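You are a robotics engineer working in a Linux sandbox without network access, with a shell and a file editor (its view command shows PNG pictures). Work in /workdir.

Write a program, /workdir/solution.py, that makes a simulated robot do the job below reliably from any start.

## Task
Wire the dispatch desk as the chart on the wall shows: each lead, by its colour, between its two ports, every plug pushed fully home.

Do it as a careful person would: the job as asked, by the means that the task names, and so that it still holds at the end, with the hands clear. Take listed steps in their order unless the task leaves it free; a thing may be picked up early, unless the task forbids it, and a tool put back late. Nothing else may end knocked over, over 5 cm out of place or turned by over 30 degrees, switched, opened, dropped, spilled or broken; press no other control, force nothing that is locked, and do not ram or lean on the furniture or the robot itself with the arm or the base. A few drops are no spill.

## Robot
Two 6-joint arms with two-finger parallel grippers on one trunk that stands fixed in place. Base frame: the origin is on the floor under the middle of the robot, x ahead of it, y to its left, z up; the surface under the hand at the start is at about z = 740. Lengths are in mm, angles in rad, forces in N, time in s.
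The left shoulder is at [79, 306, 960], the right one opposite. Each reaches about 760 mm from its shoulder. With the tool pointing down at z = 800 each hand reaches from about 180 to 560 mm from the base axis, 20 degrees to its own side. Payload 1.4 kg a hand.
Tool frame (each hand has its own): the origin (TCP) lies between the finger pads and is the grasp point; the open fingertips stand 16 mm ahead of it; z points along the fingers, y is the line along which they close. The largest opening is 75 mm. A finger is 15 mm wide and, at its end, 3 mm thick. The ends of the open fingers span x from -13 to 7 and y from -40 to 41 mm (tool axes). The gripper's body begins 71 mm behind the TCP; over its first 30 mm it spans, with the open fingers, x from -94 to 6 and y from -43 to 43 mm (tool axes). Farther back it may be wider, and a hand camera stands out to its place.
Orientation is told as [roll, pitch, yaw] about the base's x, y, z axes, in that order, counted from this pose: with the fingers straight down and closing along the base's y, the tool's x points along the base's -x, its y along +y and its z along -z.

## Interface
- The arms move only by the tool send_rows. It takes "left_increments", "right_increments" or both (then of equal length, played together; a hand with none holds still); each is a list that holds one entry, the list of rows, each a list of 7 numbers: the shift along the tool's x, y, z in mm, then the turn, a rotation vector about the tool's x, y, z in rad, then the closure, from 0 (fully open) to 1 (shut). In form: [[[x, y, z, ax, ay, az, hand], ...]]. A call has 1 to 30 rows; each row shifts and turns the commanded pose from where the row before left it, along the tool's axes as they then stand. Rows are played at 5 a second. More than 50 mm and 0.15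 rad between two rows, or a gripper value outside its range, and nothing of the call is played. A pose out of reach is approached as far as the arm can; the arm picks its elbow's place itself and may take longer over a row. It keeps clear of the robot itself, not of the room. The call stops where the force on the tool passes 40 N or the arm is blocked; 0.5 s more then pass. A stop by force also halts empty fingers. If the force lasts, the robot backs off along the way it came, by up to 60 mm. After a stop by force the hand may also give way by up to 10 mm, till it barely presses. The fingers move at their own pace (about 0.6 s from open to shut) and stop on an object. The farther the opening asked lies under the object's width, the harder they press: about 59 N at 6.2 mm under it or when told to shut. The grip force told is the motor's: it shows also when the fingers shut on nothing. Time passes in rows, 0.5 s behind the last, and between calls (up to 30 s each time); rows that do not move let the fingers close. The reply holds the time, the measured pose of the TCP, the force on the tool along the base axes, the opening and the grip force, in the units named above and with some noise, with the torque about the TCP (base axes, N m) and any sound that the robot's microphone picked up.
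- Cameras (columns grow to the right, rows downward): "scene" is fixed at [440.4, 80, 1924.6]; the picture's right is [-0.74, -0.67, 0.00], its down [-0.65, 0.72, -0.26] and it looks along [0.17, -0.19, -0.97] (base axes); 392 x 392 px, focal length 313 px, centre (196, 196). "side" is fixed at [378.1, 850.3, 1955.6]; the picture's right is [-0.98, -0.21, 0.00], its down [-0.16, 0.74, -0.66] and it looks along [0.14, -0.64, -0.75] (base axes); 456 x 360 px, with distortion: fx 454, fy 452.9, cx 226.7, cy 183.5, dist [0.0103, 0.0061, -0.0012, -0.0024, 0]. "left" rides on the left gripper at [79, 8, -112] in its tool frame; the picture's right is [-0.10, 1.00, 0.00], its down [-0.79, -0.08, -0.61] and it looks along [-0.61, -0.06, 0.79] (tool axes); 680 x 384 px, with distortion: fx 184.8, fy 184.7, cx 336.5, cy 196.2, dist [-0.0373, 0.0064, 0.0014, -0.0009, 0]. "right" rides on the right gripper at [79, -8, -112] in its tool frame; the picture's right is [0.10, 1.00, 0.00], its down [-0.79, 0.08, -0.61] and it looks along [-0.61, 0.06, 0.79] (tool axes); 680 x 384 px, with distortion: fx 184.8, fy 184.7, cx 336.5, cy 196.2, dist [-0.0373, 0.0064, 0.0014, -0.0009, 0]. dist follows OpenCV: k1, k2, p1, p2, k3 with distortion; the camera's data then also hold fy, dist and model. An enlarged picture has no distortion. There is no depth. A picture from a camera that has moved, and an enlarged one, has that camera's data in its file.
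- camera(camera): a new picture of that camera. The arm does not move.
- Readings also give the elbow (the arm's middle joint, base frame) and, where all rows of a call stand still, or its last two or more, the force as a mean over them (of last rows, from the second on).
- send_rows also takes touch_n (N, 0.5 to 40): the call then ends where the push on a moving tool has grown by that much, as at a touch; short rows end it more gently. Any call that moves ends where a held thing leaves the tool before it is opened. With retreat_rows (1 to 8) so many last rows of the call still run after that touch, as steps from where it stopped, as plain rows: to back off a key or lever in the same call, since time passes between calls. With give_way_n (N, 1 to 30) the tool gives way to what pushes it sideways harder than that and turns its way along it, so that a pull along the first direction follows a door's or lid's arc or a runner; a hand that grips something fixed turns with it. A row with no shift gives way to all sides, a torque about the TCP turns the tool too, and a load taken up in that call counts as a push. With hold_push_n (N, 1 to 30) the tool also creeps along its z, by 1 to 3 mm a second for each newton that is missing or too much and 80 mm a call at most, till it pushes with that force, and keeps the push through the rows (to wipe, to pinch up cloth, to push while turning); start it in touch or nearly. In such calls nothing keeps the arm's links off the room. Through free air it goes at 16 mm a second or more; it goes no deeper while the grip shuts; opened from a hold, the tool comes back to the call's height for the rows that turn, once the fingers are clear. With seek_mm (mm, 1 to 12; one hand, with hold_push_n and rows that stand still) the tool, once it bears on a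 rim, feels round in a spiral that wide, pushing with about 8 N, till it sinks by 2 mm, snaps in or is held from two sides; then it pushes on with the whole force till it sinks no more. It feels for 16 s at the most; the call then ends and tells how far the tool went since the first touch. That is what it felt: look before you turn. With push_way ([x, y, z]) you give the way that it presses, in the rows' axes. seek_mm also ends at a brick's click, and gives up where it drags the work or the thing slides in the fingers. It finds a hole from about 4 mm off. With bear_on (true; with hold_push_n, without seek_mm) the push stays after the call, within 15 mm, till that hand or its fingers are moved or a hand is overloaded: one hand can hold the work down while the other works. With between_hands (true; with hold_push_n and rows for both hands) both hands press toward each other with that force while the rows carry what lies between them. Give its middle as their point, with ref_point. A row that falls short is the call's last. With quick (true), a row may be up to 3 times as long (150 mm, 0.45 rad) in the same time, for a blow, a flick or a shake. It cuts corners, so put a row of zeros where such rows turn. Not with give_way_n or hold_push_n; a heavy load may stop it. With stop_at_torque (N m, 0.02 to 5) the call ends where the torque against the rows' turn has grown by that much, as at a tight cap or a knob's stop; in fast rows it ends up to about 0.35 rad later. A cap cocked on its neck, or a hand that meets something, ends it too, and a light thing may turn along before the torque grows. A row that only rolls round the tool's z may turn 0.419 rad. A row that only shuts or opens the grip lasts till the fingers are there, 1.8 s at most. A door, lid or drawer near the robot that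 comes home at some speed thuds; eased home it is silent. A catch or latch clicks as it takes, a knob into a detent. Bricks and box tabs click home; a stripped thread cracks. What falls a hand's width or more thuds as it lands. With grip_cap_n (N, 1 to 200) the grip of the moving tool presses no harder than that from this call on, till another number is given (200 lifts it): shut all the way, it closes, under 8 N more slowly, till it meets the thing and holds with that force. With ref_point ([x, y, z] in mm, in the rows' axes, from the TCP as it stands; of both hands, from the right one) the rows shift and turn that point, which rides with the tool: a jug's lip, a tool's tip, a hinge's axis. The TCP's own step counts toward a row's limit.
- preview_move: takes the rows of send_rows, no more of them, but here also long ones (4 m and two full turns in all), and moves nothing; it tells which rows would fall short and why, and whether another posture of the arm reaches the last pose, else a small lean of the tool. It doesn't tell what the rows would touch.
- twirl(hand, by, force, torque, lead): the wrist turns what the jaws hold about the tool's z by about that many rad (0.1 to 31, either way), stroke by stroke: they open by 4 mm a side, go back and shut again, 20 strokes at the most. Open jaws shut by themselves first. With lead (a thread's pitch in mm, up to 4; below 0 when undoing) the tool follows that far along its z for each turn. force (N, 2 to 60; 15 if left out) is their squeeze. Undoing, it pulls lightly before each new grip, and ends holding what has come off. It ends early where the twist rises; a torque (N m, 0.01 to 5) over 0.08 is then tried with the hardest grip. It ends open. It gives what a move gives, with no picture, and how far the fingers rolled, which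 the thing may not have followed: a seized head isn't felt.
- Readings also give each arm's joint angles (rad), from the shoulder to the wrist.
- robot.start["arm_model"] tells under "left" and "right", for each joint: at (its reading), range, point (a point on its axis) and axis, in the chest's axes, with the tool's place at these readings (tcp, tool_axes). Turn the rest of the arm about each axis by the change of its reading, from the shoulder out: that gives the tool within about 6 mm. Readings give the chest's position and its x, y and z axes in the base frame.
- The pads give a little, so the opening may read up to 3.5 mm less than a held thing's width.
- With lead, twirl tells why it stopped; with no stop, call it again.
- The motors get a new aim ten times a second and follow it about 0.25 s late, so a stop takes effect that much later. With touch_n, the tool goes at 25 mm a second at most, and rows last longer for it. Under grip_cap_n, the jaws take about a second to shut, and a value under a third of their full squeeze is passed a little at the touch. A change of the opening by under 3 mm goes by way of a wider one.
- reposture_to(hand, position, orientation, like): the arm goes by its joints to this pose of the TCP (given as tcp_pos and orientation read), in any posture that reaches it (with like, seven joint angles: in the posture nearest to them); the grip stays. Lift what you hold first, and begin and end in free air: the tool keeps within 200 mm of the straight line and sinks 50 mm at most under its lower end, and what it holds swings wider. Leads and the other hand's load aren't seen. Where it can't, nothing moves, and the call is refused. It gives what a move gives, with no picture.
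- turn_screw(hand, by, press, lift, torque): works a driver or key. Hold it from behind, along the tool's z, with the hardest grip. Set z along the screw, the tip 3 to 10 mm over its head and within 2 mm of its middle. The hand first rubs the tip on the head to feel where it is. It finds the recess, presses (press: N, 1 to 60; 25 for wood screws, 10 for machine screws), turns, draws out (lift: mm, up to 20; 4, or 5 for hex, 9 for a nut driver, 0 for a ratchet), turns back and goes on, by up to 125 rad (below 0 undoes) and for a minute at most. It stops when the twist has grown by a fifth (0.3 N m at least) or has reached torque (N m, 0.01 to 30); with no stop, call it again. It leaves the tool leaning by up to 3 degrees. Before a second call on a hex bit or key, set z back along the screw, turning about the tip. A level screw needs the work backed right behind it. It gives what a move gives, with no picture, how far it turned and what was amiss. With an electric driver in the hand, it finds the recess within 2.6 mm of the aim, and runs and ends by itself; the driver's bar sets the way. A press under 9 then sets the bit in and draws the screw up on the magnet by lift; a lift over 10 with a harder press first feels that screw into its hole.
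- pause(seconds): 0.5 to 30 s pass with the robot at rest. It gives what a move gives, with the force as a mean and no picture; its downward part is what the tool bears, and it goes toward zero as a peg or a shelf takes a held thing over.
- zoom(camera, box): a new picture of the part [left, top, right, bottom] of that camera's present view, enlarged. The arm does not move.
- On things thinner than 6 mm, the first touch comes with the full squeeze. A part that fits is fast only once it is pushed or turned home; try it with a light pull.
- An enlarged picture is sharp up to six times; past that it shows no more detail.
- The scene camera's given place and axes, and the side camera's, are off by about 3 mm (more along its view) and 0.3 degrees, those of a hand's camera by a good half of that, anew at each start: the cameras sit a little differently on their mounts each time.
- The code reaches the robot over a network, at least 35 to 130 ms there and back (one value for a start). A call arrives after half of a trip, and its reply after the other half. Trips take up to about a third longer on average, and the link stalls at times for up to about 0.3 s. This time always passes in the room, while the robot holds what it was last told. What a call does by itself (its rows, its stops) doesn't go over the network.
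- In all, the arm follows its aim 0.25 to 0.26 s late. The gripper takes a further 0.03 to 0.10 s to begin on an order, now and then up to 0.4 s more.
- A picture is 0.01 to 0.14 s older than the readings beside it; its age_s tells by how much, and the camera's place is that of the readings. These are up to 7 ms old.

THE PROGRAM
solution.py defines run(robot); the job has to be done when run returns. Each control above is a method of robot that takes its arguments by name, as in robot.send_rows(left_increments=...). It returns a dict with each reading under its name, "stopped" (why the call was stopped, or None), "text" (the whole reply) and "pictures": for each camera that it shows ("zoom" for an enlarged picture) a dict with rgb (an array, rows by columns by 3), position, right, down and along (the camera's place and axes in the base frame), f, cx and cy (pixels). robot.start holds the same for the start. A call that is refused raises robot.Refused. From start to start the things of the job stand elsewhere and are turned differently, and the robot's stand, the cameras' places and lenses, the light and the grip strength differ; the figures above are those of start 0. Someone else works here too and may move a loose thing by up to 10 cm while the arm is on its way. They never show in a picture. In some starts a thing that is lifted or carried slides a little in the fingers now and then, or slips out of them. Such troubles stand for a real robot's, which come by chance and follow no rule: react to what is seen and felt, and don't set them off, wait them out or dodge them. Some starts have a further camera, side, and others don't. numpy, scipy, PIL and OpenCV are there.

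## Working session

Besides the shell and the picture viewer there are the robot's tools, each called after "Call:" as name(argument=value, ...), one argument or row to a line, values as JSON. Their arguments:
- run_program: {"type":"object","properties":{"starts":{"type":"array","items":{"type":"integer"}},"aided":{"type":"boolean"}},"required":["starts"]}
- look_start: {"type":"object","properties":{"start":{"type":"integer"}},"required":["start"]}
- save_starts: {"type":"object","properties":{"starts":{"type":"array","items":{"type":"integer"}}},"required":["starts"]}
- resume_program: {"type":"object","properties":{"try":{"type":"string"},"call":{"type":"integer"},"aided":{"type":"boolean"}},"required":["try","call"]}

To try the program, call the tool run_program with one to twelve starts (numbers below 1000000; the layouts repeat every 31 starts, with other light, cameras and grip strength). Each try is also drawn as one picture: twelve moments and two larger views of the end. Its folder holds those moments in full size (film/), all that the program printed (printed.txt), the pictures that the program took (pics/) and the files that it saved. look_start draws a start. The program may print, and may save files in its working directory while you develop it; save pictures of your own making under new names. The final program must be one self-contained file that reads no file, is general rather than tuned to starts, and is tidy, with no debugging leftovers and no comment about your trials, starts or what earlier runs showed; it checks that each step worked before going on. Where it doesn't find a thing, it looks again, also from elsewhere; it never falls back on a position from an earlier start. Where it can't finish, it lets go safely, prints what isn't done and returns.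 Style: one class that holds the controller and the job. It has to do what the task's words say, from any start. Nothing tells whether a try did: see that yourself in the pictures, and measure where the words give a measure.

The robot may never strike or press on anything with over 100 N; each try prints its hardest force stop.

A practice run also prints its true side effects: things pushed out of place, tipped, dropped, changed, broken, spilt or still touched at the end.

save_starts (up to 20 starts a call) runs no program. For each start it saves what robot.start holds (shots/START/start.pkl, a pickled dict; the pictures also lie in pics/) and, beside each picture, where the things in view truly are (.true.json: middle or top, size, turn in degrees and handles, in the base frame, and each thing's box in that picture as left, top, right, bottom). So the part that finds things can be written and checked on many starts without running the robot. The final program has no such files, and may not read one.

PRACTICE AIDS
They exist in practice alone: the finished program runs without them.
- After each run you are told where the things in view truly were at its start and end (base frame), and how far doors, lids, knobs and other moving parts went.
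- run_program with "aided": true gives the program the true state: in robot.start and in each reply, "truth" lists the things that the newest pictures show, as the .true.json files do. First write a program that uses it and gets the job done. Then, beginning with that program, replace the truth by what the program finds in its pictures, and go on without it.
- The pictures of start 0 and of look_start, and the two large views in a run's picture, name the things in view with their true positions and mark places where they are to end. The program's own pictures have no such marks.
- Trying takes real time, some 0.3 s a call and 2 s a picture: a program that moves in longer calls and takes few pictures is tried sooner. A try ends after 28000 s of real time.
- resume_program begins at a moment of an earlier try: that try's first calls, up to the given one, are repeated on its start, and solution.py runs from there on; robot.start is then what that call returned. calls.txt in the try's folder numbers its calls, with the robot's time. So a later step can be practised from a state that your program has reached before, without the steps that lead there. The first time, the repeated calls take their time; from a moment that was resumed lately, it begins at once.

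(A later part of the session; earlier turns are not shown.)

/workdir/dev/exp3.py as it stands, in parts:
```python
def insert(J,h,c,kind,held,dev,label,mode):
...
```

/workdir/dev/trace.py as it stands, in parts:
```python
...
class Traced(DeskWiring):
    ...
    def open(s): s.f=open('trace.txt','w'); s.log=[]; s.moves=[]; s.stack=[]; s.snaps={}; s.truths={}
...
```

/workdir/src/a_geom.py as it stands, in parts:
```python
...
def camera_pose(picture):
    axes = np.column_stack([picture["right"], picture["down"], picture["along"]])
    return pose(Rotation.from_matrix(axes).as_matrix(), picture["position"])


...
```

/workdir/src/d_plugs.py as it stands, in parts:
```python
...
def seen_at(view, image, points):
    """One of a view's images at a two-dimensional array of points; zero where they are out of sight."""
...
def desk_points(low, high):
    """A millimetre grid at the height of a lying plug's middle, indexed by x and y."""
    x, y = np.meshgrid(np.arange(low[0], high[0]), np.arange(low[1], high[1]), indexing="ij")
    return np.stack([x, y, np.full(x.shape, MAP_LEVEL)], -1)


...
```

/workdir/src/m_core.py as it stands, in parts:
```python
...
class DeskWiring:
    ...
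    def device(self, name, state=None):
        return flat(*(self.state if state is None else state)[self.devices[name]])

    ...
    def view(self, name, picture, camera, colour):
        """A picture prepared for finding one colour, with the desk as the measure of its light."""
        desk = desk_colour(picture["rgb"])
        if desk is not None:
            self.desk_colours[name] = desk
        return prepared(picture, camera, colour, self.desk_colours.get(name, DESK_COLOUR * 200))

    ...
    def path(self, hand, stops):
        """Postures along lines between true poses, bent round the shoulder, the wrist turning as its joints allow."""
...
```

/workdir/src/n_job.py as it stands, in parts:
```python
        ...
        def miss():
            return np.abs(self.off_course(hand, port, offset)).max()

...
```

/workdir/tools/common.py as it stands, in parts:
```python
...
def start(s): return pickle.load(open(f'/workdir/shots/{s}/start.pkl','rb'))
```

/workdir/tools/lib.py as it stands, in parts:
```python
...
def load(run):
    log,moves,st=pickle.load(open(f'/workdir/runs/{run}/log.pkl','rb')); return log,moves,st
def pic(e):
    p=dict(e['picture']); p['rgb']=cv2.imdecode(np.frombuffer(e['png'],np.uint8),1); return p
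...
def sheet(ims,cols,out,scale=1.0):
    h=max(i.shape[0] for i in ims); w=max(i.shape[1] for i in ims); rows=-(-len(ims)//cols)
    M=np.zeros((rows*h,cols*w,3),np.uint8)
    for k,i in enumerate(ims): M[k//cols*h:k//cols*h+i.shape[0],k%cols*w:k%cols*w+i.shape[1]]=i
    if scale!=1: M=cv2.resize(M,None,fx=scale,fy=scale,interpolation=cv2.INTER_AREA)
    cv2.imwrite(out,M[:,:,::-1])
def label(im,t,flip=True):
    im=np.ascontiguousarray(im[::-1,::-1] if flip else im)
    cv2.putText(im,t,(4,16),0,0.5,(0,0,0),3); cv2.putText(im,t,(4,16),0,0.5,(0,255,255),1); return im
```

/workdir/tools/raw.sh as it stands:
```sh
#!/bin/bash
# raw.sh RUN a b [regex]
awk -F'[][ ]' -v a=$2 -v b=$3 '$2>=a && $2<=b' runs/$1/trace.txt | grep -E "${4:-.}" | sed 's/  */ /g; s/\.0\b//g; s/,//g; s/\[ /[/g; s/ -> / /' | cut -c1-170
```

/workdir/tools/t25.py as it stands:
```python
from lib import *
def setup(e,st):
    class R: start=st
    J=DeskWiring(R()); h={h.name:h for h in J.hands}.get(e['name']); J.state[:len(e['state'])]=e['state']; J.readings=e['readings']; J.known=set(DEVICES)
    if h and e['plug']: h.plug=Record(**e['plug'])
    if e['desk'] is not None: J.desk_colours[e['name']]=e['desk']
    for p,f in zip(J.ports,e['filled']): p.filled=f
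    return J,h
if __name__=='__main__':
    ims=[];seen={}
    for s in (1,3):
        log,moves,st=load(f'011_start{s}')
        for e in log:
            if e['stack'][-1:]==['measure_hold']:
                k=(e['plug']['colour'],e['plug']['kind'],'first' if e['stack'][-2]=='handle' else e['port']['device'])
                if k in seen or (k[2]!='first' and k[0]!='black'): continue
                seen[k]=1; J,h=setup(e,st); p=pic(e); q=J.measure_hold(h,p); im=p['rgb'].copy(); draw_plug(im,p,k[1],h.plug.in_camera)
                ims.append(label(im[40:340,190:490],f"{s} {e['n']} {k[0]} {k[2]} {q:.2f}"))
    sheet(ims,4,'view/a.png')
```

View /workdir/view/a.png

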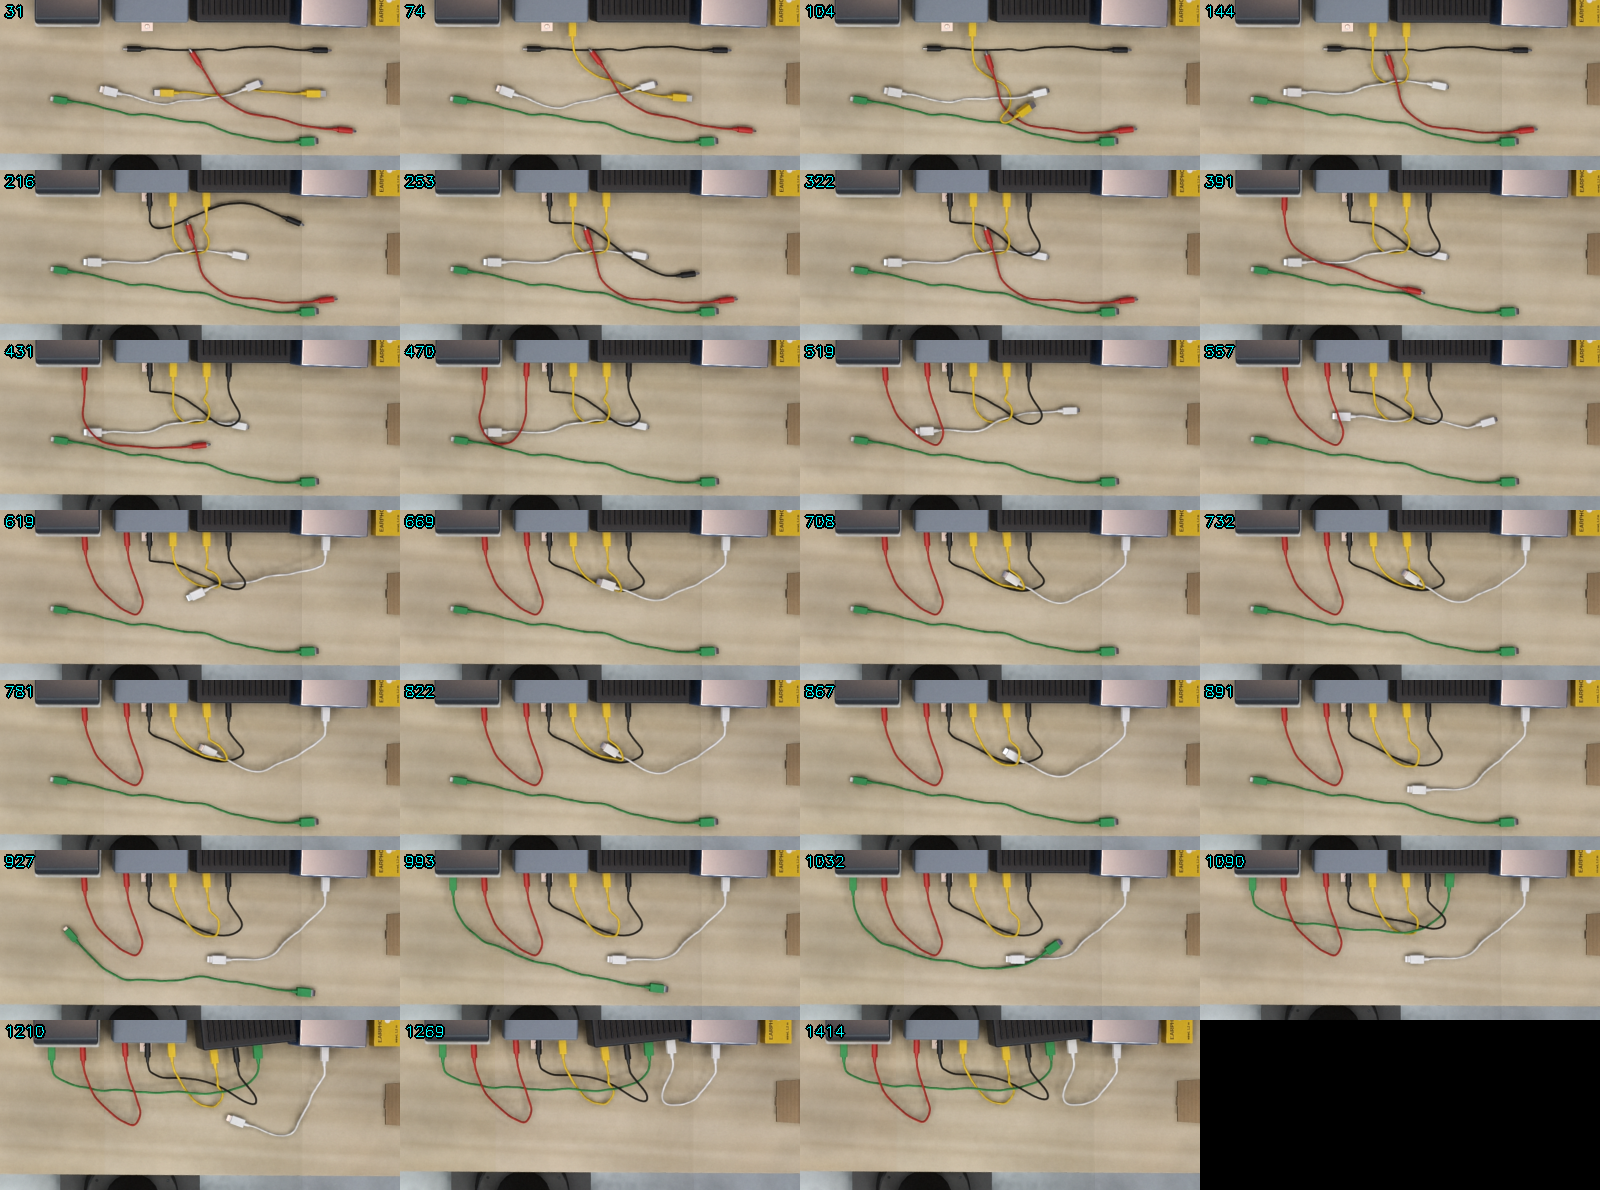

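```bash
cd /workdir && cat > tools/tight.py <<'EOF'
# tight.py PREFIX: last round, per plug: left/up reading at 15 N and true tilt before/after
import glob,re,sys
for r in sorted(sum((glob.glob(f'runs/{p}_start*') for p in sys.argv[1:]),[])):
    out=[];on=False
    for l in open(r+'/trace.txt'):
        m=re.search(r'(tighten|handle|inspect) (\w+) (\w+)',l)
        if m: on=m[1]=='tighten'; name=m[2][0]+m[3][:2]
        if not on: continue
        t=re.search(r'tilt ([-\d.]+)',l); t=round(float(t[1]))-90 if t else '?'
        if 'look_at_port' in l: t0=t
        if 'look_at_seated' in l: h=l.split()[4][0].upper()
        m=re.search(r'press -> F ([-\d.]+) \[ *([-\d.]+) +([-\d.]+) +([-\d.]+)',l)
        if m and float(m[1])>0: y,z=round(float(m[3])),round(float(m[4]))
        if m and float(m[1])==0: out.append(f"{name}{h} {y},{z}"+(f" t{t0}>{t}" if t=='?' or t0=='?' or max(abs(t0),abs(t))>2 else ''))
    print(r[14:],'|'.join(out))
EOF
python tools/tight.py 028; tools/raw.sh 028_start19007 1100 1200 'measure|aim|feed|press|push|back' | sed 's/\] \[.*TRUE/] T/; s/yaw//; s/tilt//' | cut -c1-110
```

```text
13001 gprL 1,0|rprL 2,-2|rpoL 2,-1|bpoL 3,-1|ypoL 3,0|ycoL 3,-2|bcoR -4,-2|gcoR -3,-2|wcoR -2,-1|wscR -1,-1
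14002 gprL 1,-2|rprL 1,0|rpoL 2,-1|bpoL 2,-1|ypoR -5,-1|ycoR -4,-1|bcoR -3,0|gcoR -2,1|wcoR -1,0|wscR 2,-1
15003 gprL 2,0|rprL 2,-2|rpoL 2,-2|bpoL 3,-2|ypoL 3,-1|ycoR -4,-2|bcoR -2,1|gcoR -2,-1|wcoR -1,-3|wscR 0,2
16004 gprL 4,0|rprL 4,-1|rpoL 5,-2|bpoL 5,-1|ypoR -3,-4|ycoR -2,-3|bcoR -2,-1|gcoR 0,0|wcoR 0,1|wscR 1,-3
17005 gprL -1,0|rprL 1,-3|rpoL 2,-1|bpoL 2,0|ypoL 3,0|ycoL 4,-3|bcoL 4,-2|gcoR -4,-4|wcoR -2,0|wscR -2,1
18006 rprL 3,-2 t2>4|rpoL 3,-1 t2>3|bpoL 3,1|ypoL 4,-3|ycoR -4,-3|bcoR -3,-4|gcoR -2,0|wcoR -2,-1|wscR -2,2
19007 gprL 5,0|rprL 6,-1 t1>3|rpoL 9,0 t2>4|bpoL 9,-2 t1>10|ypoR -4,-2|ycoR -2,0|bcoR -1,0|gcoR -1,1|wcoR 0,-1|wscR 1,-2
20008 gprL -2,0|rprL 0,-2|rpoL 3,0|bpoL 3,0|ypoL 3,-1|ycoL 4,-2|bcoL 5,-2|gcoR -3,-2|wcoR -1,-1|wscR -1,-1
21009 gprL 1,0|rprL 1,-1|rpoL 2,-1|bpoL 3,-1|ypoL 3,-1|ycoR -3,-1|bcoR -2,-1|gcoR -2,-1|wcoR -1,0|wscR -1,-2
22010 gprL 2,-1|rprL 2,-2|rpoL 2,0|bpoL 3,-2|ypoR -2,-1|ycoR -2,0|bcoR -1,-1|gcoR -1,1|wcoR -1,2|wscR 1,0
23011 gprL 2,-3|rprL 3,-1|rpoL 4,1|bpoL 4,0|ypoL 4,-1|ycoR -4,-2|bcoR -3,-2|gcoR -2,1|wcoR -2,0|wscR -1,1
24012 gprL 0,0|rprL 1,-2|rpoL 2,-1|bpoL 1,1|ypoL 2,1|ycoL 4,-3|bcoL 3,0|gcoR -3,0|wcoR -2,-2|wscR -2,-3
[1103 1594] measure_hold 1.32 [25.9 0. -11.8 -0. -0.7 -0. ] 
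[1105 1599] measure_hold 1.76 [25.9 0. -11.8 0. -0.7 0. ] 
[1112 1608] measure_hold 1.67 [25.9 0. -11.8 -0. 0. -0. ] 
[1114 1610] aim [0. 0. 0.4] T [488 -216 782]  0  90 cpu 1.7
[1118 1615] feed [4.4 0.3 -1.4] T [498 -214 780]  0  90 dev [595 -150] 0 
[1119 1616] press F 5 [7.7 -0.1 0.1] T [500 -215 780]  1  91 dev [595 -150] 0 
[1120 1617] press F 8 [19. 0.8 7.3] T [500 -213 780]  -3  90 dev [595 -150] 0 
[1121 1618] press F 0 [17.6 1.2 6.1] T [500 -214 781]  -1  88 dev [595 -150] 0 
[1121 1618] push_home False 
[1122 1619] press F -2 [17.1 3.3 5.8] T [500 -214 781]  -1  88 dev [595 -150] 0 
[1123 1620] press F -3.5 [16.9 3.6 5.6] T [500 -214 781]  -1  88 dev [595 -150] 0 
[1124 1620] press F -5 [16.7 3.6 5.8] T [500 -214 781]  -1  88 dev [595 -150] 0 
[1125 1621] press F -6.5 [3.9 3.1 -0.8] T [486 -214 776]  -1  85 dev [595 -150] 0 
[1126 1622] back_out True 
[1127 1622] measure_hold 1.66 [24.8 0. -6.9 0. -17.6 0.7] cpu 2.2
[1129 1627] measure_hold 0.98 [24.7 0. -6.9 0. -17.6 0.6] 
[1135 1635] measure_hold 0.92 [24.7 -0. -6.8 0. -17.6 0.6] 
[1137 1639] aim [0. 0. 1.] T [477 -214 781]  -2  70 cpu 1.4
[1142 1644] feed [7.9 -0.3 -0.2] T [489 -214 779]  -2  70 dev [595 -150] 0 
[1143 1645] press F 5 [10. -0.6 0.8] T [490 -215 779]  -1  71 dev [595 -150] 0 
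[1144 1646] press F 8 [10.9 -0.9 0.8] T [489 -215 779]  -1  70 dev [595 -150] 0 
[1145 1646] press F 11 [10.8 -0.9 -0.3] T [489 -215 779]  -1  70 dev [595 -150] 0 
[1146 1647] press F 13 [11.1 -1.1 -0.3] T [489 -215 779]  -1  70 dev [595 -150] 0 
[1147 1649] press F 0 [8.2 -2.1 0.3] T [489 -217 780]  -1  70 dev [595 -150] 0 
[1147 1649] push_home False 
[1148 1649] press F -2 [-4.8 -3.5 -5.8] T [476 -220 775]  -1  68 dev [595 -150] 0 
[1149 1651] back_out True 
[1150 1651] measure_hold 0.8 [24.7 -0. -6.8 0. -17.6 0.6] 
[1152 1653] measure_hold 0.76 [24.7 -0. -6.8 0. -17.6 0.6] 
[1157 1660] measure_hold 0.84 [24.6 -0. -6.8 -0. -17.6 0.6] 
[1160 1664] aim [0. 0. -1.3] T [478 -213 780]  -1  70 cpu 1.1
[1164 1669] feed [6.1 -1. -3.6] T [487 -215 776]  -2  70 dev [595 -150] 0 
[1165 1670] press F 5 [8.7 -0.2 -2.2] T [488 -215 775]  -1  71 dev [595 -150] 0 
[1166 1670] press F 8 [9. -1.3 -2.9] T [488 -215 775]  -1  71 dev [595 -150] 0 
[1167 1671] press F 11 [9.8 -1.4 -3.4] T [488 -215 775]  -1  71 dev [595 -150] 0 
[1168 1672] press F 13 [9.8 -1.6 -3.7] T [488 -215 775]  -1  70 dev [595 -150] 0 
[1169 1673] press F 0 [6.3 -0.8 -4.2] T [487 -215 774]  -1  70 dev [595 -150] 0 
[1169 1673] push_home False 
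[1170 1674] press F -2 [-6. -1.1 -11.1] T [475 -217 769]  -1  68 dev [595 -150] 0 
[1171 1675] back_out True 
```

```bash
cd /workdir && cat > tools/moved.py <<'EOF'
# moved.py PREFIX: when devices moved by >2 mm or >1 deg
import glob,sys,pickle,numpy as np
for r in sorted(sum((glob.glob(f'runs/{p}_start*') for p in sys.argv[1:]),[])):
    T=pickle.load(open(r+'/truths.pkl','rb')); last={}; out=[]
    ev=[]
    for n in sorted(T):
        for d in T[n]:
            k=d['name'].split()[-1]
            if k in('computer','printer','scale') and 'yaw' in d:
                v=np.r_[d['centre'][:2],d['yaw']*2]
                if k in last and np.abs(v-last[k][1]).max()>2.5: ev.append((k,last[k][0],n,(v-last[k][1])/(1,1,2)))
                last[k]=(n,v)
    if ev:
        moves={m[0]:m for m in pickle.load(open(r+'/log.pkl','rb'))[1]}
        print(r[5:],*[f"\n  {k} {a}-{n} {v} {moves[n][1][0]} {'/'.join(moves[n][2][1:])}" for k,a,n,v in ev])
EOF
python tools/moved.py 028 023 022;  tools/raw.sh 028_start19007 1172 1212 | cut -c1-200
```

```text
028_start19007 
  computer 1193-1200 [-6. -8.  6.] l find_devices/travel
[1176 1685] descend 6.9 
[1177 1687] grip 27.7 27.7 z 7.6 [0.4 -0.7 0.9] 
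[1178 1688] SETBACK the white plug did not go into the computer
[1179 1690] grip 39.7 39.7 z 48.7 [1.2 0 -0.8] 
[1186 1703] discover {'power' 'printer'} cpu 9.7
[1192 1721] discover {'power' 'computer' 'scale'} cpu 10
[1194 1734] track ['computer' 'scale'] cpu 1.1
[1196 1741] track ['scale'] 
[1198 1747] track ['printer' 'power'] 
[1201 1761] track ['power' 'printer'] 
[1203 1767] track ['printer' 'power'] 
[1205 1774] track ['computer'] 
[1205 1774] discover set() cpu 6.2
[1207 1788] find_devices [509.4 172.6 -0.3] [516.9 16.1 -0.2] [516.1 -158.8 -0.2] [507.7 -326.3 -2.2] cpu 31.8
[1210 1788] register [509.4 172.6 -0.3] [516.9 16.1 -0.2] [516.1 -158.8 -0.2] [507.7 -326.3 -2.2]
[1210 1788] register [510.2 171.7 -0.5] [517.2 15.1 -0.4] [516. -159.8 -0.4] [507.1 -327.3 -2.3] 
[1210 1788] survey [1.5 -0.6] 247 513 
[1210 1788] search_from_above white (usb_a 354 -165 70 m0.94)(usb_a 354 -165 70 m0.94) 
[1210 1788] next_grasp 1 
[1210 1788] handle white computer ('right' 40 0 19 0) 10 0 [354. -165.] 70
[1212 1795] look_at_fingers True [2.2 -0.1 0.3] 
```

```bash
cd /workdir; cat > tools/snags.py <<'EOF'
# snags.py REGEX PREFIX...: survey maps before and after the steps whose story line matches
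from fake import *
import subprocess,re
ims=[]
for r in sorted(sum((glob.glob(f'runs/{p}*') for p in sys.argv[2:]),[])):
    run=r[5:]; L=subprocess.run(['python','tools/story.py',run],capture_output=True,text=True).stdout.split('\n')[1:]
    L=[l for l in L if re.search(sys.argv[1],l)][:int(os.environ.get('K',2))]
    if not L: continue
    log,moves,st=load(run); sc=[e for e in log if e['name']=='scene']
    for l in L:
        print(run[9:],l[:170]); n=int(l.split('/')[0]); k0=max(k for k in range(0,len(sc),3) if sc[k]['n']<=n)
        for k in (k0,k0+3):
            if k+2>=len(sc): k=k0
            e=sc[k]; J,_=setup(e,st); c=J.device('computer')[:2,3]; pts=desk_points(c-(300,330),c+(40,470)); top=np.zeros(pts.shape,np.float32)
            for j in (0,2,1):
                p=pic(sc[k+j]); v=J.view('scene',p,camera_pose(p),'black'); t=seen_at(v,v.balanced,pts); top[t.any(2)]=t[t.any(2)]
            ims.append(label(cv2.resize(np.uint8(np.clip(top*200,0,255)),None,fx=.5,fy=.5,interpolation=cv2.INTER_AREA),f"{run[9:]} {e['n']+2}"))
sheet(ims,4,'view/a.png')
EOF
python tools/snags.py 'held the' 023_ 022_ 028_start18006
```

```text
21 478/650 red printer R 46 0 23 0 10 45 230 21 91: ! ["right hand out of reach, approached as far as the arm ca !!something held the right arm back
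21 486/661 red printer R 46 0 23 0 10 105 230 21 91: ! ["right hand out of reach, approached as far as the arm ca !!something held the right arm back
26 700/968 white computer R 40 0 19 0 10 10 239 -4 89: ! ["right hand out of reach, approached as far as the arm ca !!something held the right arm back
26 708/982 white computer R 46 0 19 0 10 65 239 -4 89: ! ["right hand out of reach, approached as far as the arm ca !!something held the right arm back
10029 495/641 red power R 20 0 7 0 6 133 414 -108 -55: h.83 d-1.2 w10.5 LAY 334 -50 746 -60 0 0 r 173  !!something held the right arm back d2.1
10029 529/689 red power R 20 0 14 0 6 CR 149 361 -55 -60: h.94 d-0.8 d-0.2 w10.5 LAY 344 18 746 -60 0 0 r 125  !!something held the right arm back d-0.3
12037 539/700 tug red 345.2 -50.7 746.: d-1.6 w2.4 !!something held the left arm back
2017 427/724 tug green 382.8 187.9 74: d3.8 w2.6 !!something held the left arm back
4003 338/486 white scale R 40 0 23 0 6 CR 65 427 -214 -72: h.86(p-1 r-17) d-1.5 d-0.2 w15.2 w12.9 m1.4. m1.7 !!something held the right arm back LAY 416 -285 745 -60 0 0 r 62 
4003 569/777 red printer L 40 0 19 0 10 0 409 103 56: h.99 d-0.9 w10.6 m1.9. m1.8 !!something held the left arm back LAY 427 190 746 40 0 0 l 69  d0.8
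6020 547/703 yellow power R 20 0 7 0 6 CR 149 311 -16 87: h.66 d-0.8 d0.5 w13.3 LAY 283 -51 746 80 0 0 r 111  !!something held the right arm back d1
9035 1211/1554 yellow power R 46 0 19 0 10 150 306 41 90: h.93(p-1 r75) d1.6 w11.3 LAY 298 20 749 120 0 38 r 102  d9.2 !!something held the right arm back ! ['right hand out o
18006 236/361 tug black 321.5 165.6 74: d-1.2 w1.9 !!something held the left arm back
```

View /workdir/view/a.png

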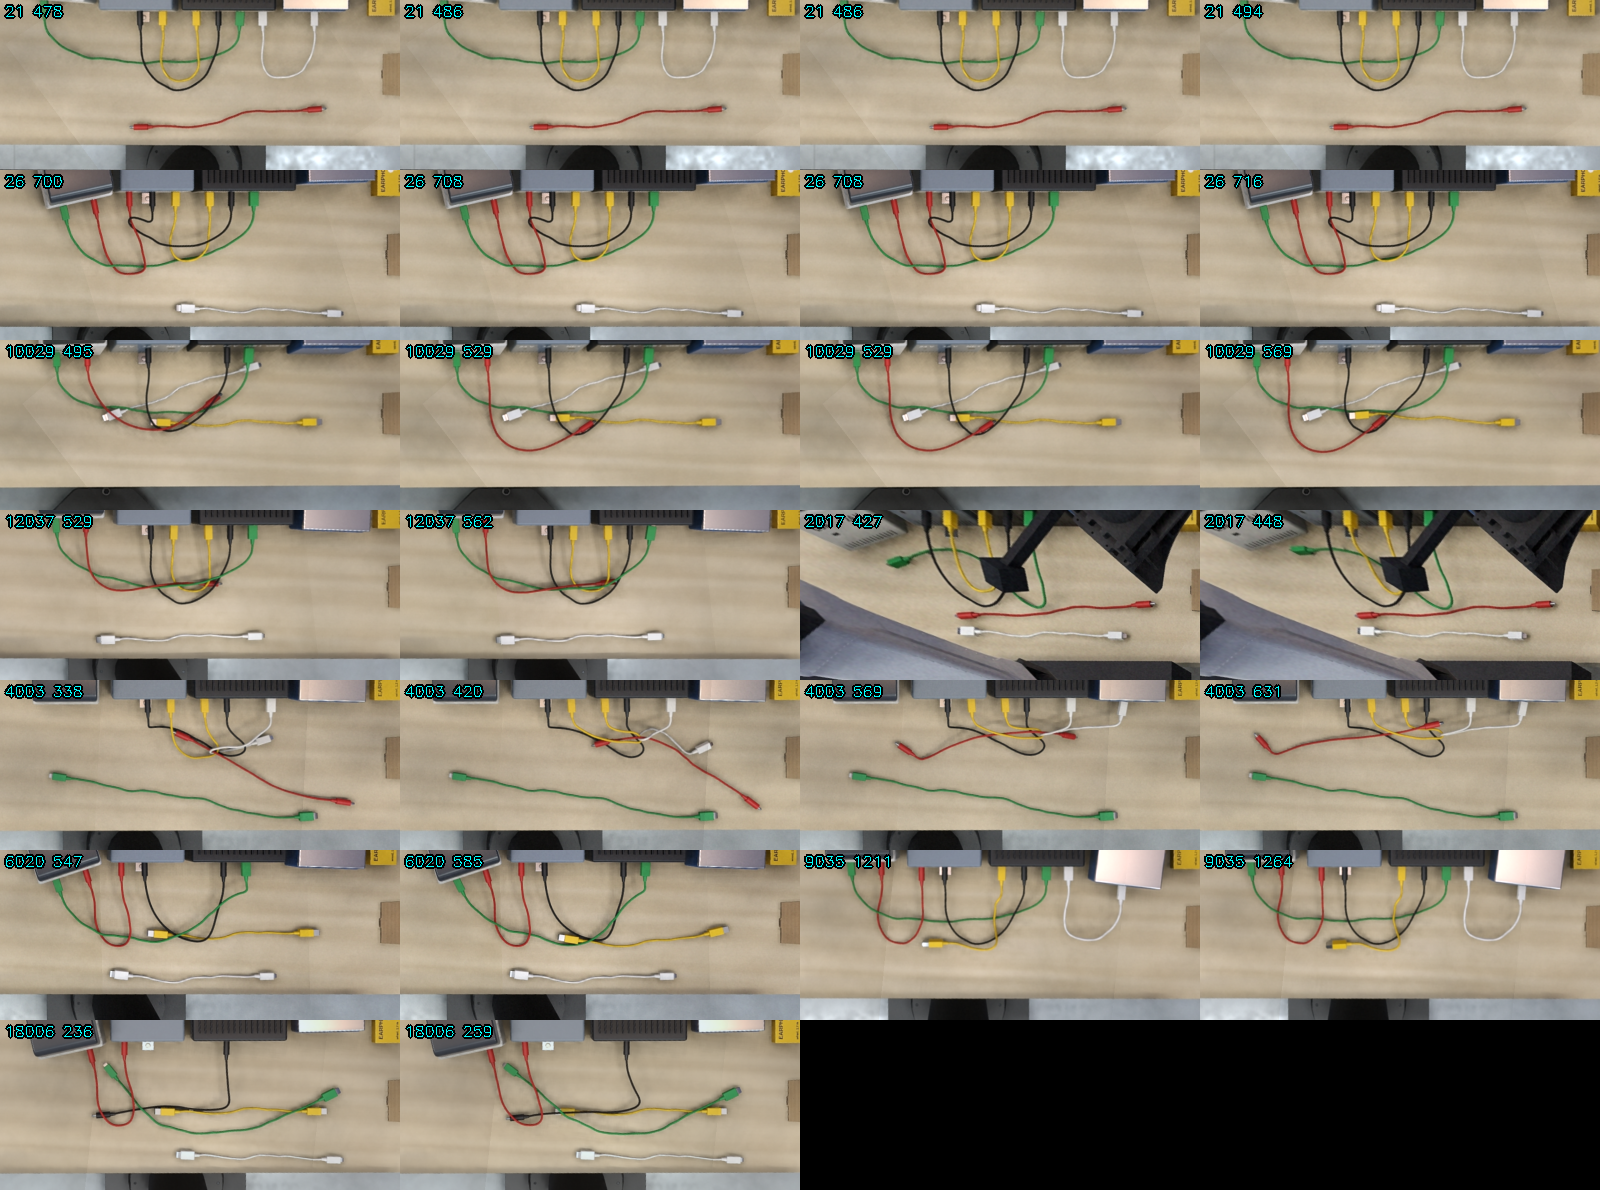

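```bash
cd /workdir && cat > tools/t77.py <<'EOF'
import glob,pickle,numpy as np,json,os
P={}
for f in glob.glob('shots/*/start.pkl'):
    s=pickle.load(open(f,'rb')); P[int(f.split('/')[1])]=(np.round(s['pictures']['scene']['position']).astype(int).tolist(),'side' in s['pictures'])
for f in glob.glob('runs/02[38]_start*/log.pkl'):
    s=pickle.load(open(f,'rb'))[2]; P[int(f.split('/')[1][9:])]=(np.round(s['pictures']['scene']['position']).astype(int).tolist(),'side' in s['pictures'])
A=np.array([p for p,_ in P.values()]); print(len(P),np.percentile(A,[0,5,50,95,100],axis=0))
print([(k,v) for k,v in sorted(P.items()) if k>1000 or v[0][2]<1700])
EOF
python tools/t77.py; python tools/story.py 023_start2017 | cut -c1-150; python - <<'EOF'
import sys; sys.path.insert(0,'/workdir/tools')
from t25 import *
log,moves,st=load('023_start2017'); sc=[e for e in log if e['name']=='scene']
sheet([st['pictures']['scene']['rgb']]+[label(pic(e)['rgb'],str(e['n']),False) for e in sc[:3]],4,'view/a.png')
EOF
```

```text
55 [[ -34.  -769.  1444. ]
 [ 217.7 -365.9 1855.4]
 [ 507.    85.  1906. ]
 [ 594.   334.1 2024.1]
 [ 604.   419.  2244. ]]
[(1024, ([594, -95, 1930], True)), (2017, ([-34, -769, 1444], True)), (3010, ([452, -97, 1930], True)), (4003, ([595, 142, 1902], True)), (5027, ([203, 233, 1856], True)), (6020, ([530, 199, 1893], True)), (7013, ([515, 140, 1923], True)), (8011, ([580, -365, 1875], True)), (9035, ([558, -4, 1930], True)), (10029, ([286, 274, 1867], True)), (11013, ([224, 266, 2204], True)), (12037, ([508, 246, 1889], True)), (13001, ([574, -227, 1924], True)), (14002, ([501, -10, 1927], True)), (15003, ([506, 42, 1928], True)), (16004, ([486, 18, 1927], True)), (17005, ([507, 273, 1904], True)), (18006, ([539, 58, 1934], True)), (19007, ([580, 146, 1901], True)), (20008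, ([549, -66, 1946], True)), (21009, ([592, -315, 1903], True)), (22010, ([529, 224, 1881], True)), (23011, ([508, -327, 1889], True)), (24012, ([498, -368, 1926], True))]
023_start2017
32/95 black power R 40 0 19 0 10 0 354 80 89: h.91 d-1.7 w10.5 m1.3. m1.1. m1.2. OK
74/156 black computer R -20 0 14 0 10 125 349 -329 -127: h.47 !!the black plug does not lie as it was
82/172 black computer L 46 0 23 0 10 39 445 -97 -30: f? h !!the black plug does not lie as it was
91/192 black computer R 20 180 14 0 10 175 345 -346 155: h !!the black plug does not lie as it was
99/204 black computer L 46 0 23 0 10 46 441 -66 -38: f? h !!the black plug does not lie as it was BYHAND
146/342 black computer L 40 0 19 0 10 0 344 -220 -84: h.81 d11.6 !!something lies under the fingers BYHAND
173/398 black computer L 46 0 19 0 10 54 345 -218 -81: h.81 d10.3 !!something lies under the fingers
192/432 yellow power R 40 0 19 0 10 0 311 93 91: h.96 d-0.1 w13.3 m1.8. m1.8. m1.9. OK
246/498 yellow computer L 40 0 23 0 6 CR 74 309 -181 -95: h.98 d-0.6 d0.8 w13.3 m2.1. m2.0. m2.1. OK
308/577 black computer L 40 0 19 0 10 0 324 -218 -86: h.93 d0.3 w10.5 m1.2. m0.7. m0.7. OK
362/646 green computer R 40 0 19 0 10 0 405 -382 -88: h.97 h.98 d-1.4 w15.6 m1.8. m1.4. m1.5. m1.6. OK
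427/724 tug green 382.8 187.9 74: d3.8 w2.6 !!something held the left arm back
448/757 green printer R 40 0 14 -14 10 198 406 180 90: h.96(p-5 r-89) d-1.9 w8.5 LAY 348 183 748 20 0 -38 r 139  d-0.1
505/832 green printer L 40 0 19 0 10 0 343 209 54: h.94 d-0.3 w12.8 m2.1. m1.9. m2.0.. m2.0 OK
564/904 red printer R 40 0 19 0 10 0 279 49 94: h.98 d0.6 w10.5 m1.7. m1.6. m1.7. OK
619/971 red power L 40 0 19 0 10 0 281 -97 -88: h d0.5 w10.5 m2.0. m1.9. m1.9 OK
682/1043 white computer R 40 0 19 0 10 0 245 49 86: h.88 d1.1 w15.8 m1.2. m1.6. m1.8 OK
744/1117 inspect white computer:.
750/1127 white scale R -20 180 23 0 10 198 227 -320 -122: h.89 h.99 d0.5 w12.8 LAY 324 -276 745 -60 0 0 r 216  d-1.8
789/1180 white scale R 20 0 14 0 10 115 263 -335 -102: h.95 h.97 d-0.5 w12.9 LAY 314 -259 745 -60 0 0 r 108  d-1.4
826/1227 white scale R 40 0 19 0 10 34 288 -253 -57: h.92 h.97 d-0.5 w12.8 m1.5. m1.5. m1.4 OK
880/1292 inspect white scale:.
```

View /workdir/view/a.png

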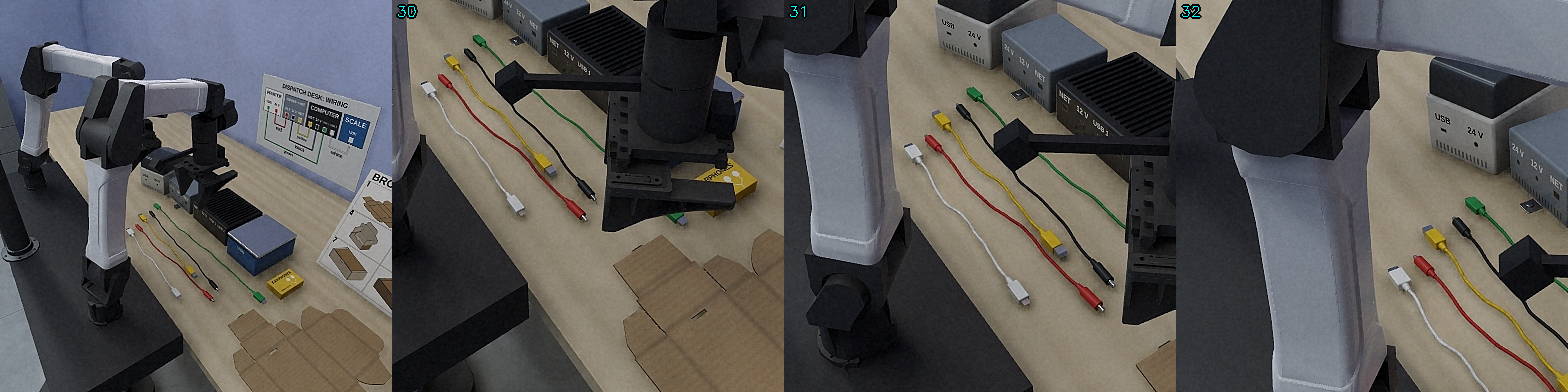

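Call:
save_starts(
  starts=[500001,500102,500203,500304,500405,500506,500607,500708,500809,500910,501011,501112,501213,501314,501415,501516,501617,501718,501819,501920],
)

```text
shots/500001: start.pkl, pics/000_scene.true.json, pics/000_right.true.json, pics/000_left.true.json, pics/000_side.true.json
shots/500102: start.pkl, pics/000_scene.true.json, pics/000_right.true.json, pics/000_left.true.json, pics/000_side.true.json
shots/500203: start.pkl, pics/000_scene.true.json, pics/000_right.true.json, pics/000_left.true.json, pics/000_side.true.json
shots/500304: start.pkl, pics/000_scene.true.json, pics/000_right.true.json, pics/000_left.true.json, pics/000_side.true.json
shots/500405: start.pkl, pics/000_scene.true.json, pics/000_right.true.json, pics/000_left.true.json, pics/000_side.true.json
shots/500506: start.pkl, pics/000_scene.true.json, pics/000_right.true.json, pics/000_left.true.json, pics/000_side.true.json
shots/500607: start.pkl, pics/000_scene.true.json, pics/000_right.true.json, pics/000_left.true.json, pics/000_side.true.json
shots/500708: start.pkl, pics/000_scene.true.json, pics/000_right.true.json, pics/000_left.true.json, pics/000_side.true.json
shots/500809: start.pkl, pics/000_scene.true.json, pics/000_right.true.json, pics/000_left.true.json, pics/000_side.true.json
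shots/500910: start.pkl, pics/000_scene.true.json, pics/000_right.true.json, pics/000_left.true.json, pics/000_side.true.json
shots/501011: start.pkl, pics/000_scene.true.json, pics/000_right.true.json, pics/000_left.true.json, pics/000_side.true.json
shots/501112: start.pkl, pics/000_scene.true.json, pics/000_right.true.json, pics/000_left.true.json, pics/000_side.true.json
shots/501213: start.pkl, pics/000_scene.true.json, pics/000_right.true.json, pics/000_left.true.json, pics/000_side.true.json
shots/501314: start.pkl, pics/000_scene.true.json, pics/000_right.true.json, pics/000_left.true.json, pics/000_side.true.json
shots/501415: start.pkl, pics/000_scene.true.json, pics/000_right.true.json, pics/000_left.true.json, pics/000_side.true.json
shots/501516: start.pkl, pics/000_scene.true.json, pics/000_right.true.json, pics/000_left.true.json, pics/000_side.true.json
shots/501617: start.pkl, pics/000_scene.true.json, pics/000_right.true.json, pics/000_left.true.json, pics/000_side.true.json
shots/501718: start.pkl, pics/000_scene.true.json, pics/000_right.true.json, pics/000_left.true.json, pics/000_side.true.json
shots/501819: start.pkl, pics/000_scene.true.json, pics/000_right.true.json, pics/000_left.true.json, pics/000_side.true.json
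shots/501920: start.pkl, pics/000_scene.true.json, pics/000_right.true.json, pics/000_left.true.json, pics/000_side.true.json
```

```bash
cd /workdir && cat > tools/t78.py <<'EOF'
from lib import *
ims=[]
for f in sorted(glob.glob('shots/50*/start.pkl')):
    s=pickle.load(open(f,'rb')); k=int(f.split('/')[1]); p=s['pictures']['scene']; print(k,k%31,np.round(p['position']).astype(int).tolist(),end='; ')
    ims.append(label(cv2.resize(p['rgb'],(300,300),interpolation=cv2.INTER_AREA),str(k),False))
sheet(ims,5,'view/a.png')
EOF
python tools/t78.py
```

```text
500001 2 [469, 278, 1881]; 500102 10 [200, -239, 2247]; 500203 18 [543, -258, 1882]; 500304 26 [508, 118, 1925]; 500405 3 [607, -12, 1925]; 500506 11 [552, -82, 1932]; 500607 19 [603, 134, 1933]; 500708 27 [554, 105, 1909]; 500809 4 [276, 167, 1889]; 500910 12 [586, 93, 1938]; 501011 20 [531, 182, 1906]; 501112 28 [430, -342, 1898]; 501213 5 [493, -365, 1890]; 501314 13 [490, -123, 1938]; 501415 21 [266, -5, 1900]; 501516 29 [352, 424, 2204]; 501617 6 [477, 136, 1913]; 501718 14 [558, 235, 1875]; 501819 22 [460, 401, 2204]; 501920 30 [560, 131, 1915]; 
```

View /workdir/view/a.png

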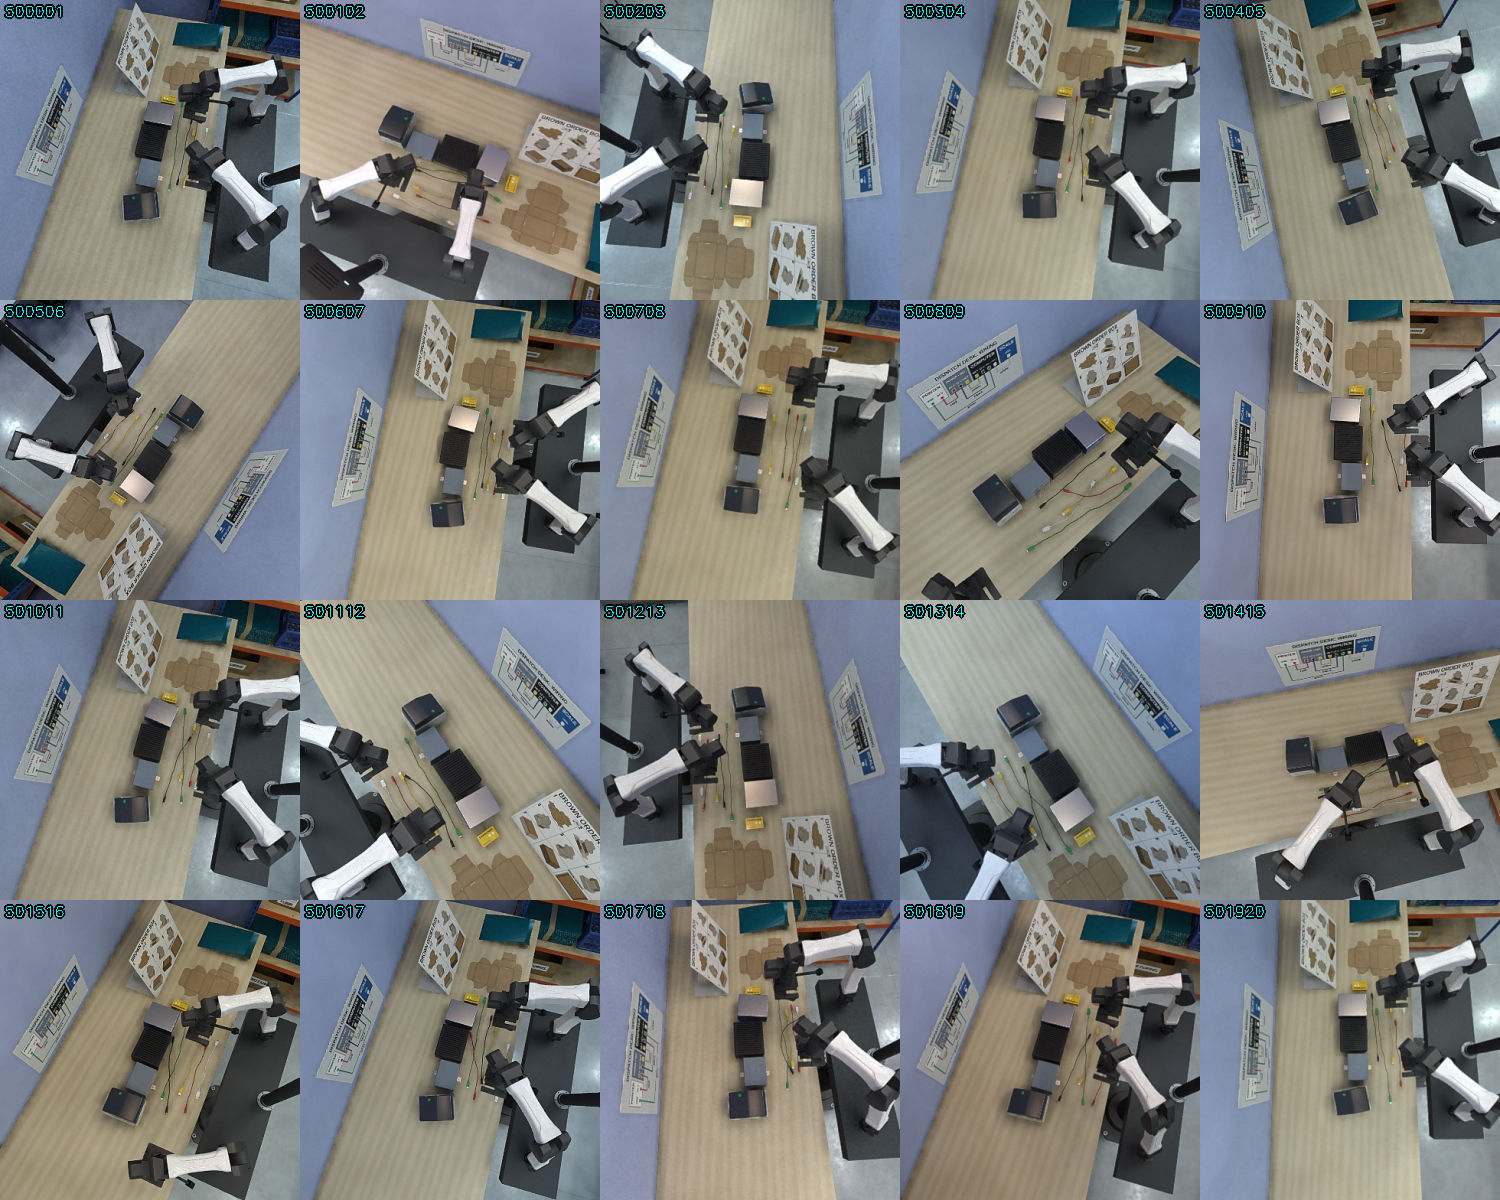

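```bash
cd /workdir && cat > tools/miss.py <<'EOF'
# miss.py PREFIX...: hold pitch vs result; list of misses
import glob,re,sys,collections,numpy as np
C=collections.defaultdict(lambda:[0,0]); P=collections.defaultdict(lambda:[0,0])
for r in sorted(sum((glob.glob(f'runs/{p}_start*') for p in sys.argv[1:]),[])):
    hold=None
    for l in open(r+'/trace.txt'):
        m=re.search(r"handle (\w+) (\w+) \('(\w)",l)
        if m: name=m[1]+' '+m[2]; h=m[3]
        m=re.search(r'measure_hold -> ([-\d.]+) \[(.*?)\]',l)
        if m: sc=float(m[1]); hold=np.array(m[2].split(),float)
        if 'aim ->' in l: aim=re.sub(r' +',' ',l[l.find('] [')+2:].split(']')[0]+'] '+l[l.find('TRUE')+5:].split('cpu')[0].strip()).replace('.0','')
        if 'feed ->' in l: feed=re.sub(r' +',' ',l.split('->')[1].split(']')[0])
        if 'push_home' in l and hold is not None:
            ok='True' in l; C[int(hold[4]//3*3)][ok]+=1; P[name][ok]+=1
            if not ok: print(r[5:8],r[14:],l.split()[0],name,h,sc,hold.round().astype(int).tolist(),aim,feed)
            hold=None
print(sorted(C.items())); print(dict(P))
EOF
python tools/miss.py 022 023 028
```

```text
022 22 [106 yellow computer l 1.88 [26, 0, -8, 0, 0, 1] [-4.1 1.2 1.1] [492, -35, 780] yaw -1 tilt 90  [-0.8 -0. -0.8
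022 22 [137 yellow computer l 1.88 [26, 0, -8, 0, 0, 1] [-2.8 -0.7 2.4] [494, -36, 781] yaw -1 tilt 91  [-2. -1.2 -2.2
022 22 [162 yellow computer l 1.84 [26, 0, -7, 0, -1, 1] [-3.4 1.1 -0.6] [493, -35, 778] yaw -1 tilt 91  [-1. -0.1 -2.3
022 26 [316 black power r 0.74 [26, 1, -6, 0, -8, 3] [-4. -0.7 2.4] [441, 74, 781] yaw -3 tilt 84  [ 1.6 -0.3 -1.4
022 26 [342 black power r 0.69 [26, 1, -6, 0, -8, 3] [-2.1 -1.1 2.2] [443, 74, 781] yaw -3 tilt 84  [ 1.8 1.5 -1.6
022 26 [367 black power r 0.7 [26, 1, -6, 0, -8, 3] [-2.5 -0.1 -0.1] [443, 75, 779] yaw -3 tilt 83  [ 1.5 0. -3.4
022 27 [722 white computer r 1.83 [28, 0, -7, 0, -12, -1] [-3.1 0.3 3.1] [489, -215, 782] yaw 1 tilt 80  [ 5.4 -0.4 -2.9
023 10029 [401 red printer r 1.96 [26, 0, -17, 0, 5, 0] [-4.1 -1.2 1.5] [485, 142, 782] yaw 1 tilt 90  [ 3.8 -0.2 -0.2
023 11013 [211 yellow computer l 2.06 [26, 1, -9, 0, 0, 1] [-3.8 0.1 0.7] [443, -86, 780] yaw -1 tilt 91  [-1.7 -1.3 -0.9
028 14002 [485 white computer r 1.73 [26, 1, -15, 0, -2, 1] [-3.2 0.5 2.1] [440, -215, 783] yaw 0 tilt 90  [ 3.2 -0.9 -0.8
028 19007 [1121 white computer r 1.67 [26, 0, -12, 0, 0, 0] [-4.8 -0.7 1.4] [488, -216, 782] yaw 0 tilt 90  [ 4.4 0.3 -1.4
028 19007 [1147 white computer r 0.92 [25, 0, -7, 0, -18, 1] [-4. -0.3 3. ] [477, -214, 781] yaw -2 tilt 70  [ 7.9 -0.3 -0.2
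028 19007 [1169 white computer r 0.84 [25, 0, -7, 0, -18, 1] [-2.8 0.7 1.2] [478, -213, 780] yaw -1 tilt 70  [ 6.1 -1. -3.6
028 23011 [750 white computer r 1.53 [26, 0, -12, 0, 1, 0] [-3.2 -0.1 0.8] [440, -165, 782] yaw 0 tilt 90  [ 2.8 -1.5 -3.4
028 24012 [435 green computer l 2.06 [26, 0, -11, 0, -1, 0] [-4.6 -0.1 1.3] [440, -22, 782] yaw 0 tilt 90  [ 2.7 -2.3 -2.9
[(-18, [2, 1]), (-12, [1, 0]), (-9, [3, 0]), (-6, [0, 8]), (-3, [5, 143]), (0, [3, 176]), (3, [1, 19]), (6, [0, 11])]
{'yellow power': [0, 35], 'yellow computer': [4, 36], 'green printer': [0, 35], 'green computer': [1, 36], 'black power': [3, 36], 'black computer': [0, 36], 'red printer': [1, 36], 'red power': [0, 36], 'white scale': [0, 36], 'white computer': [6, 36]}
```

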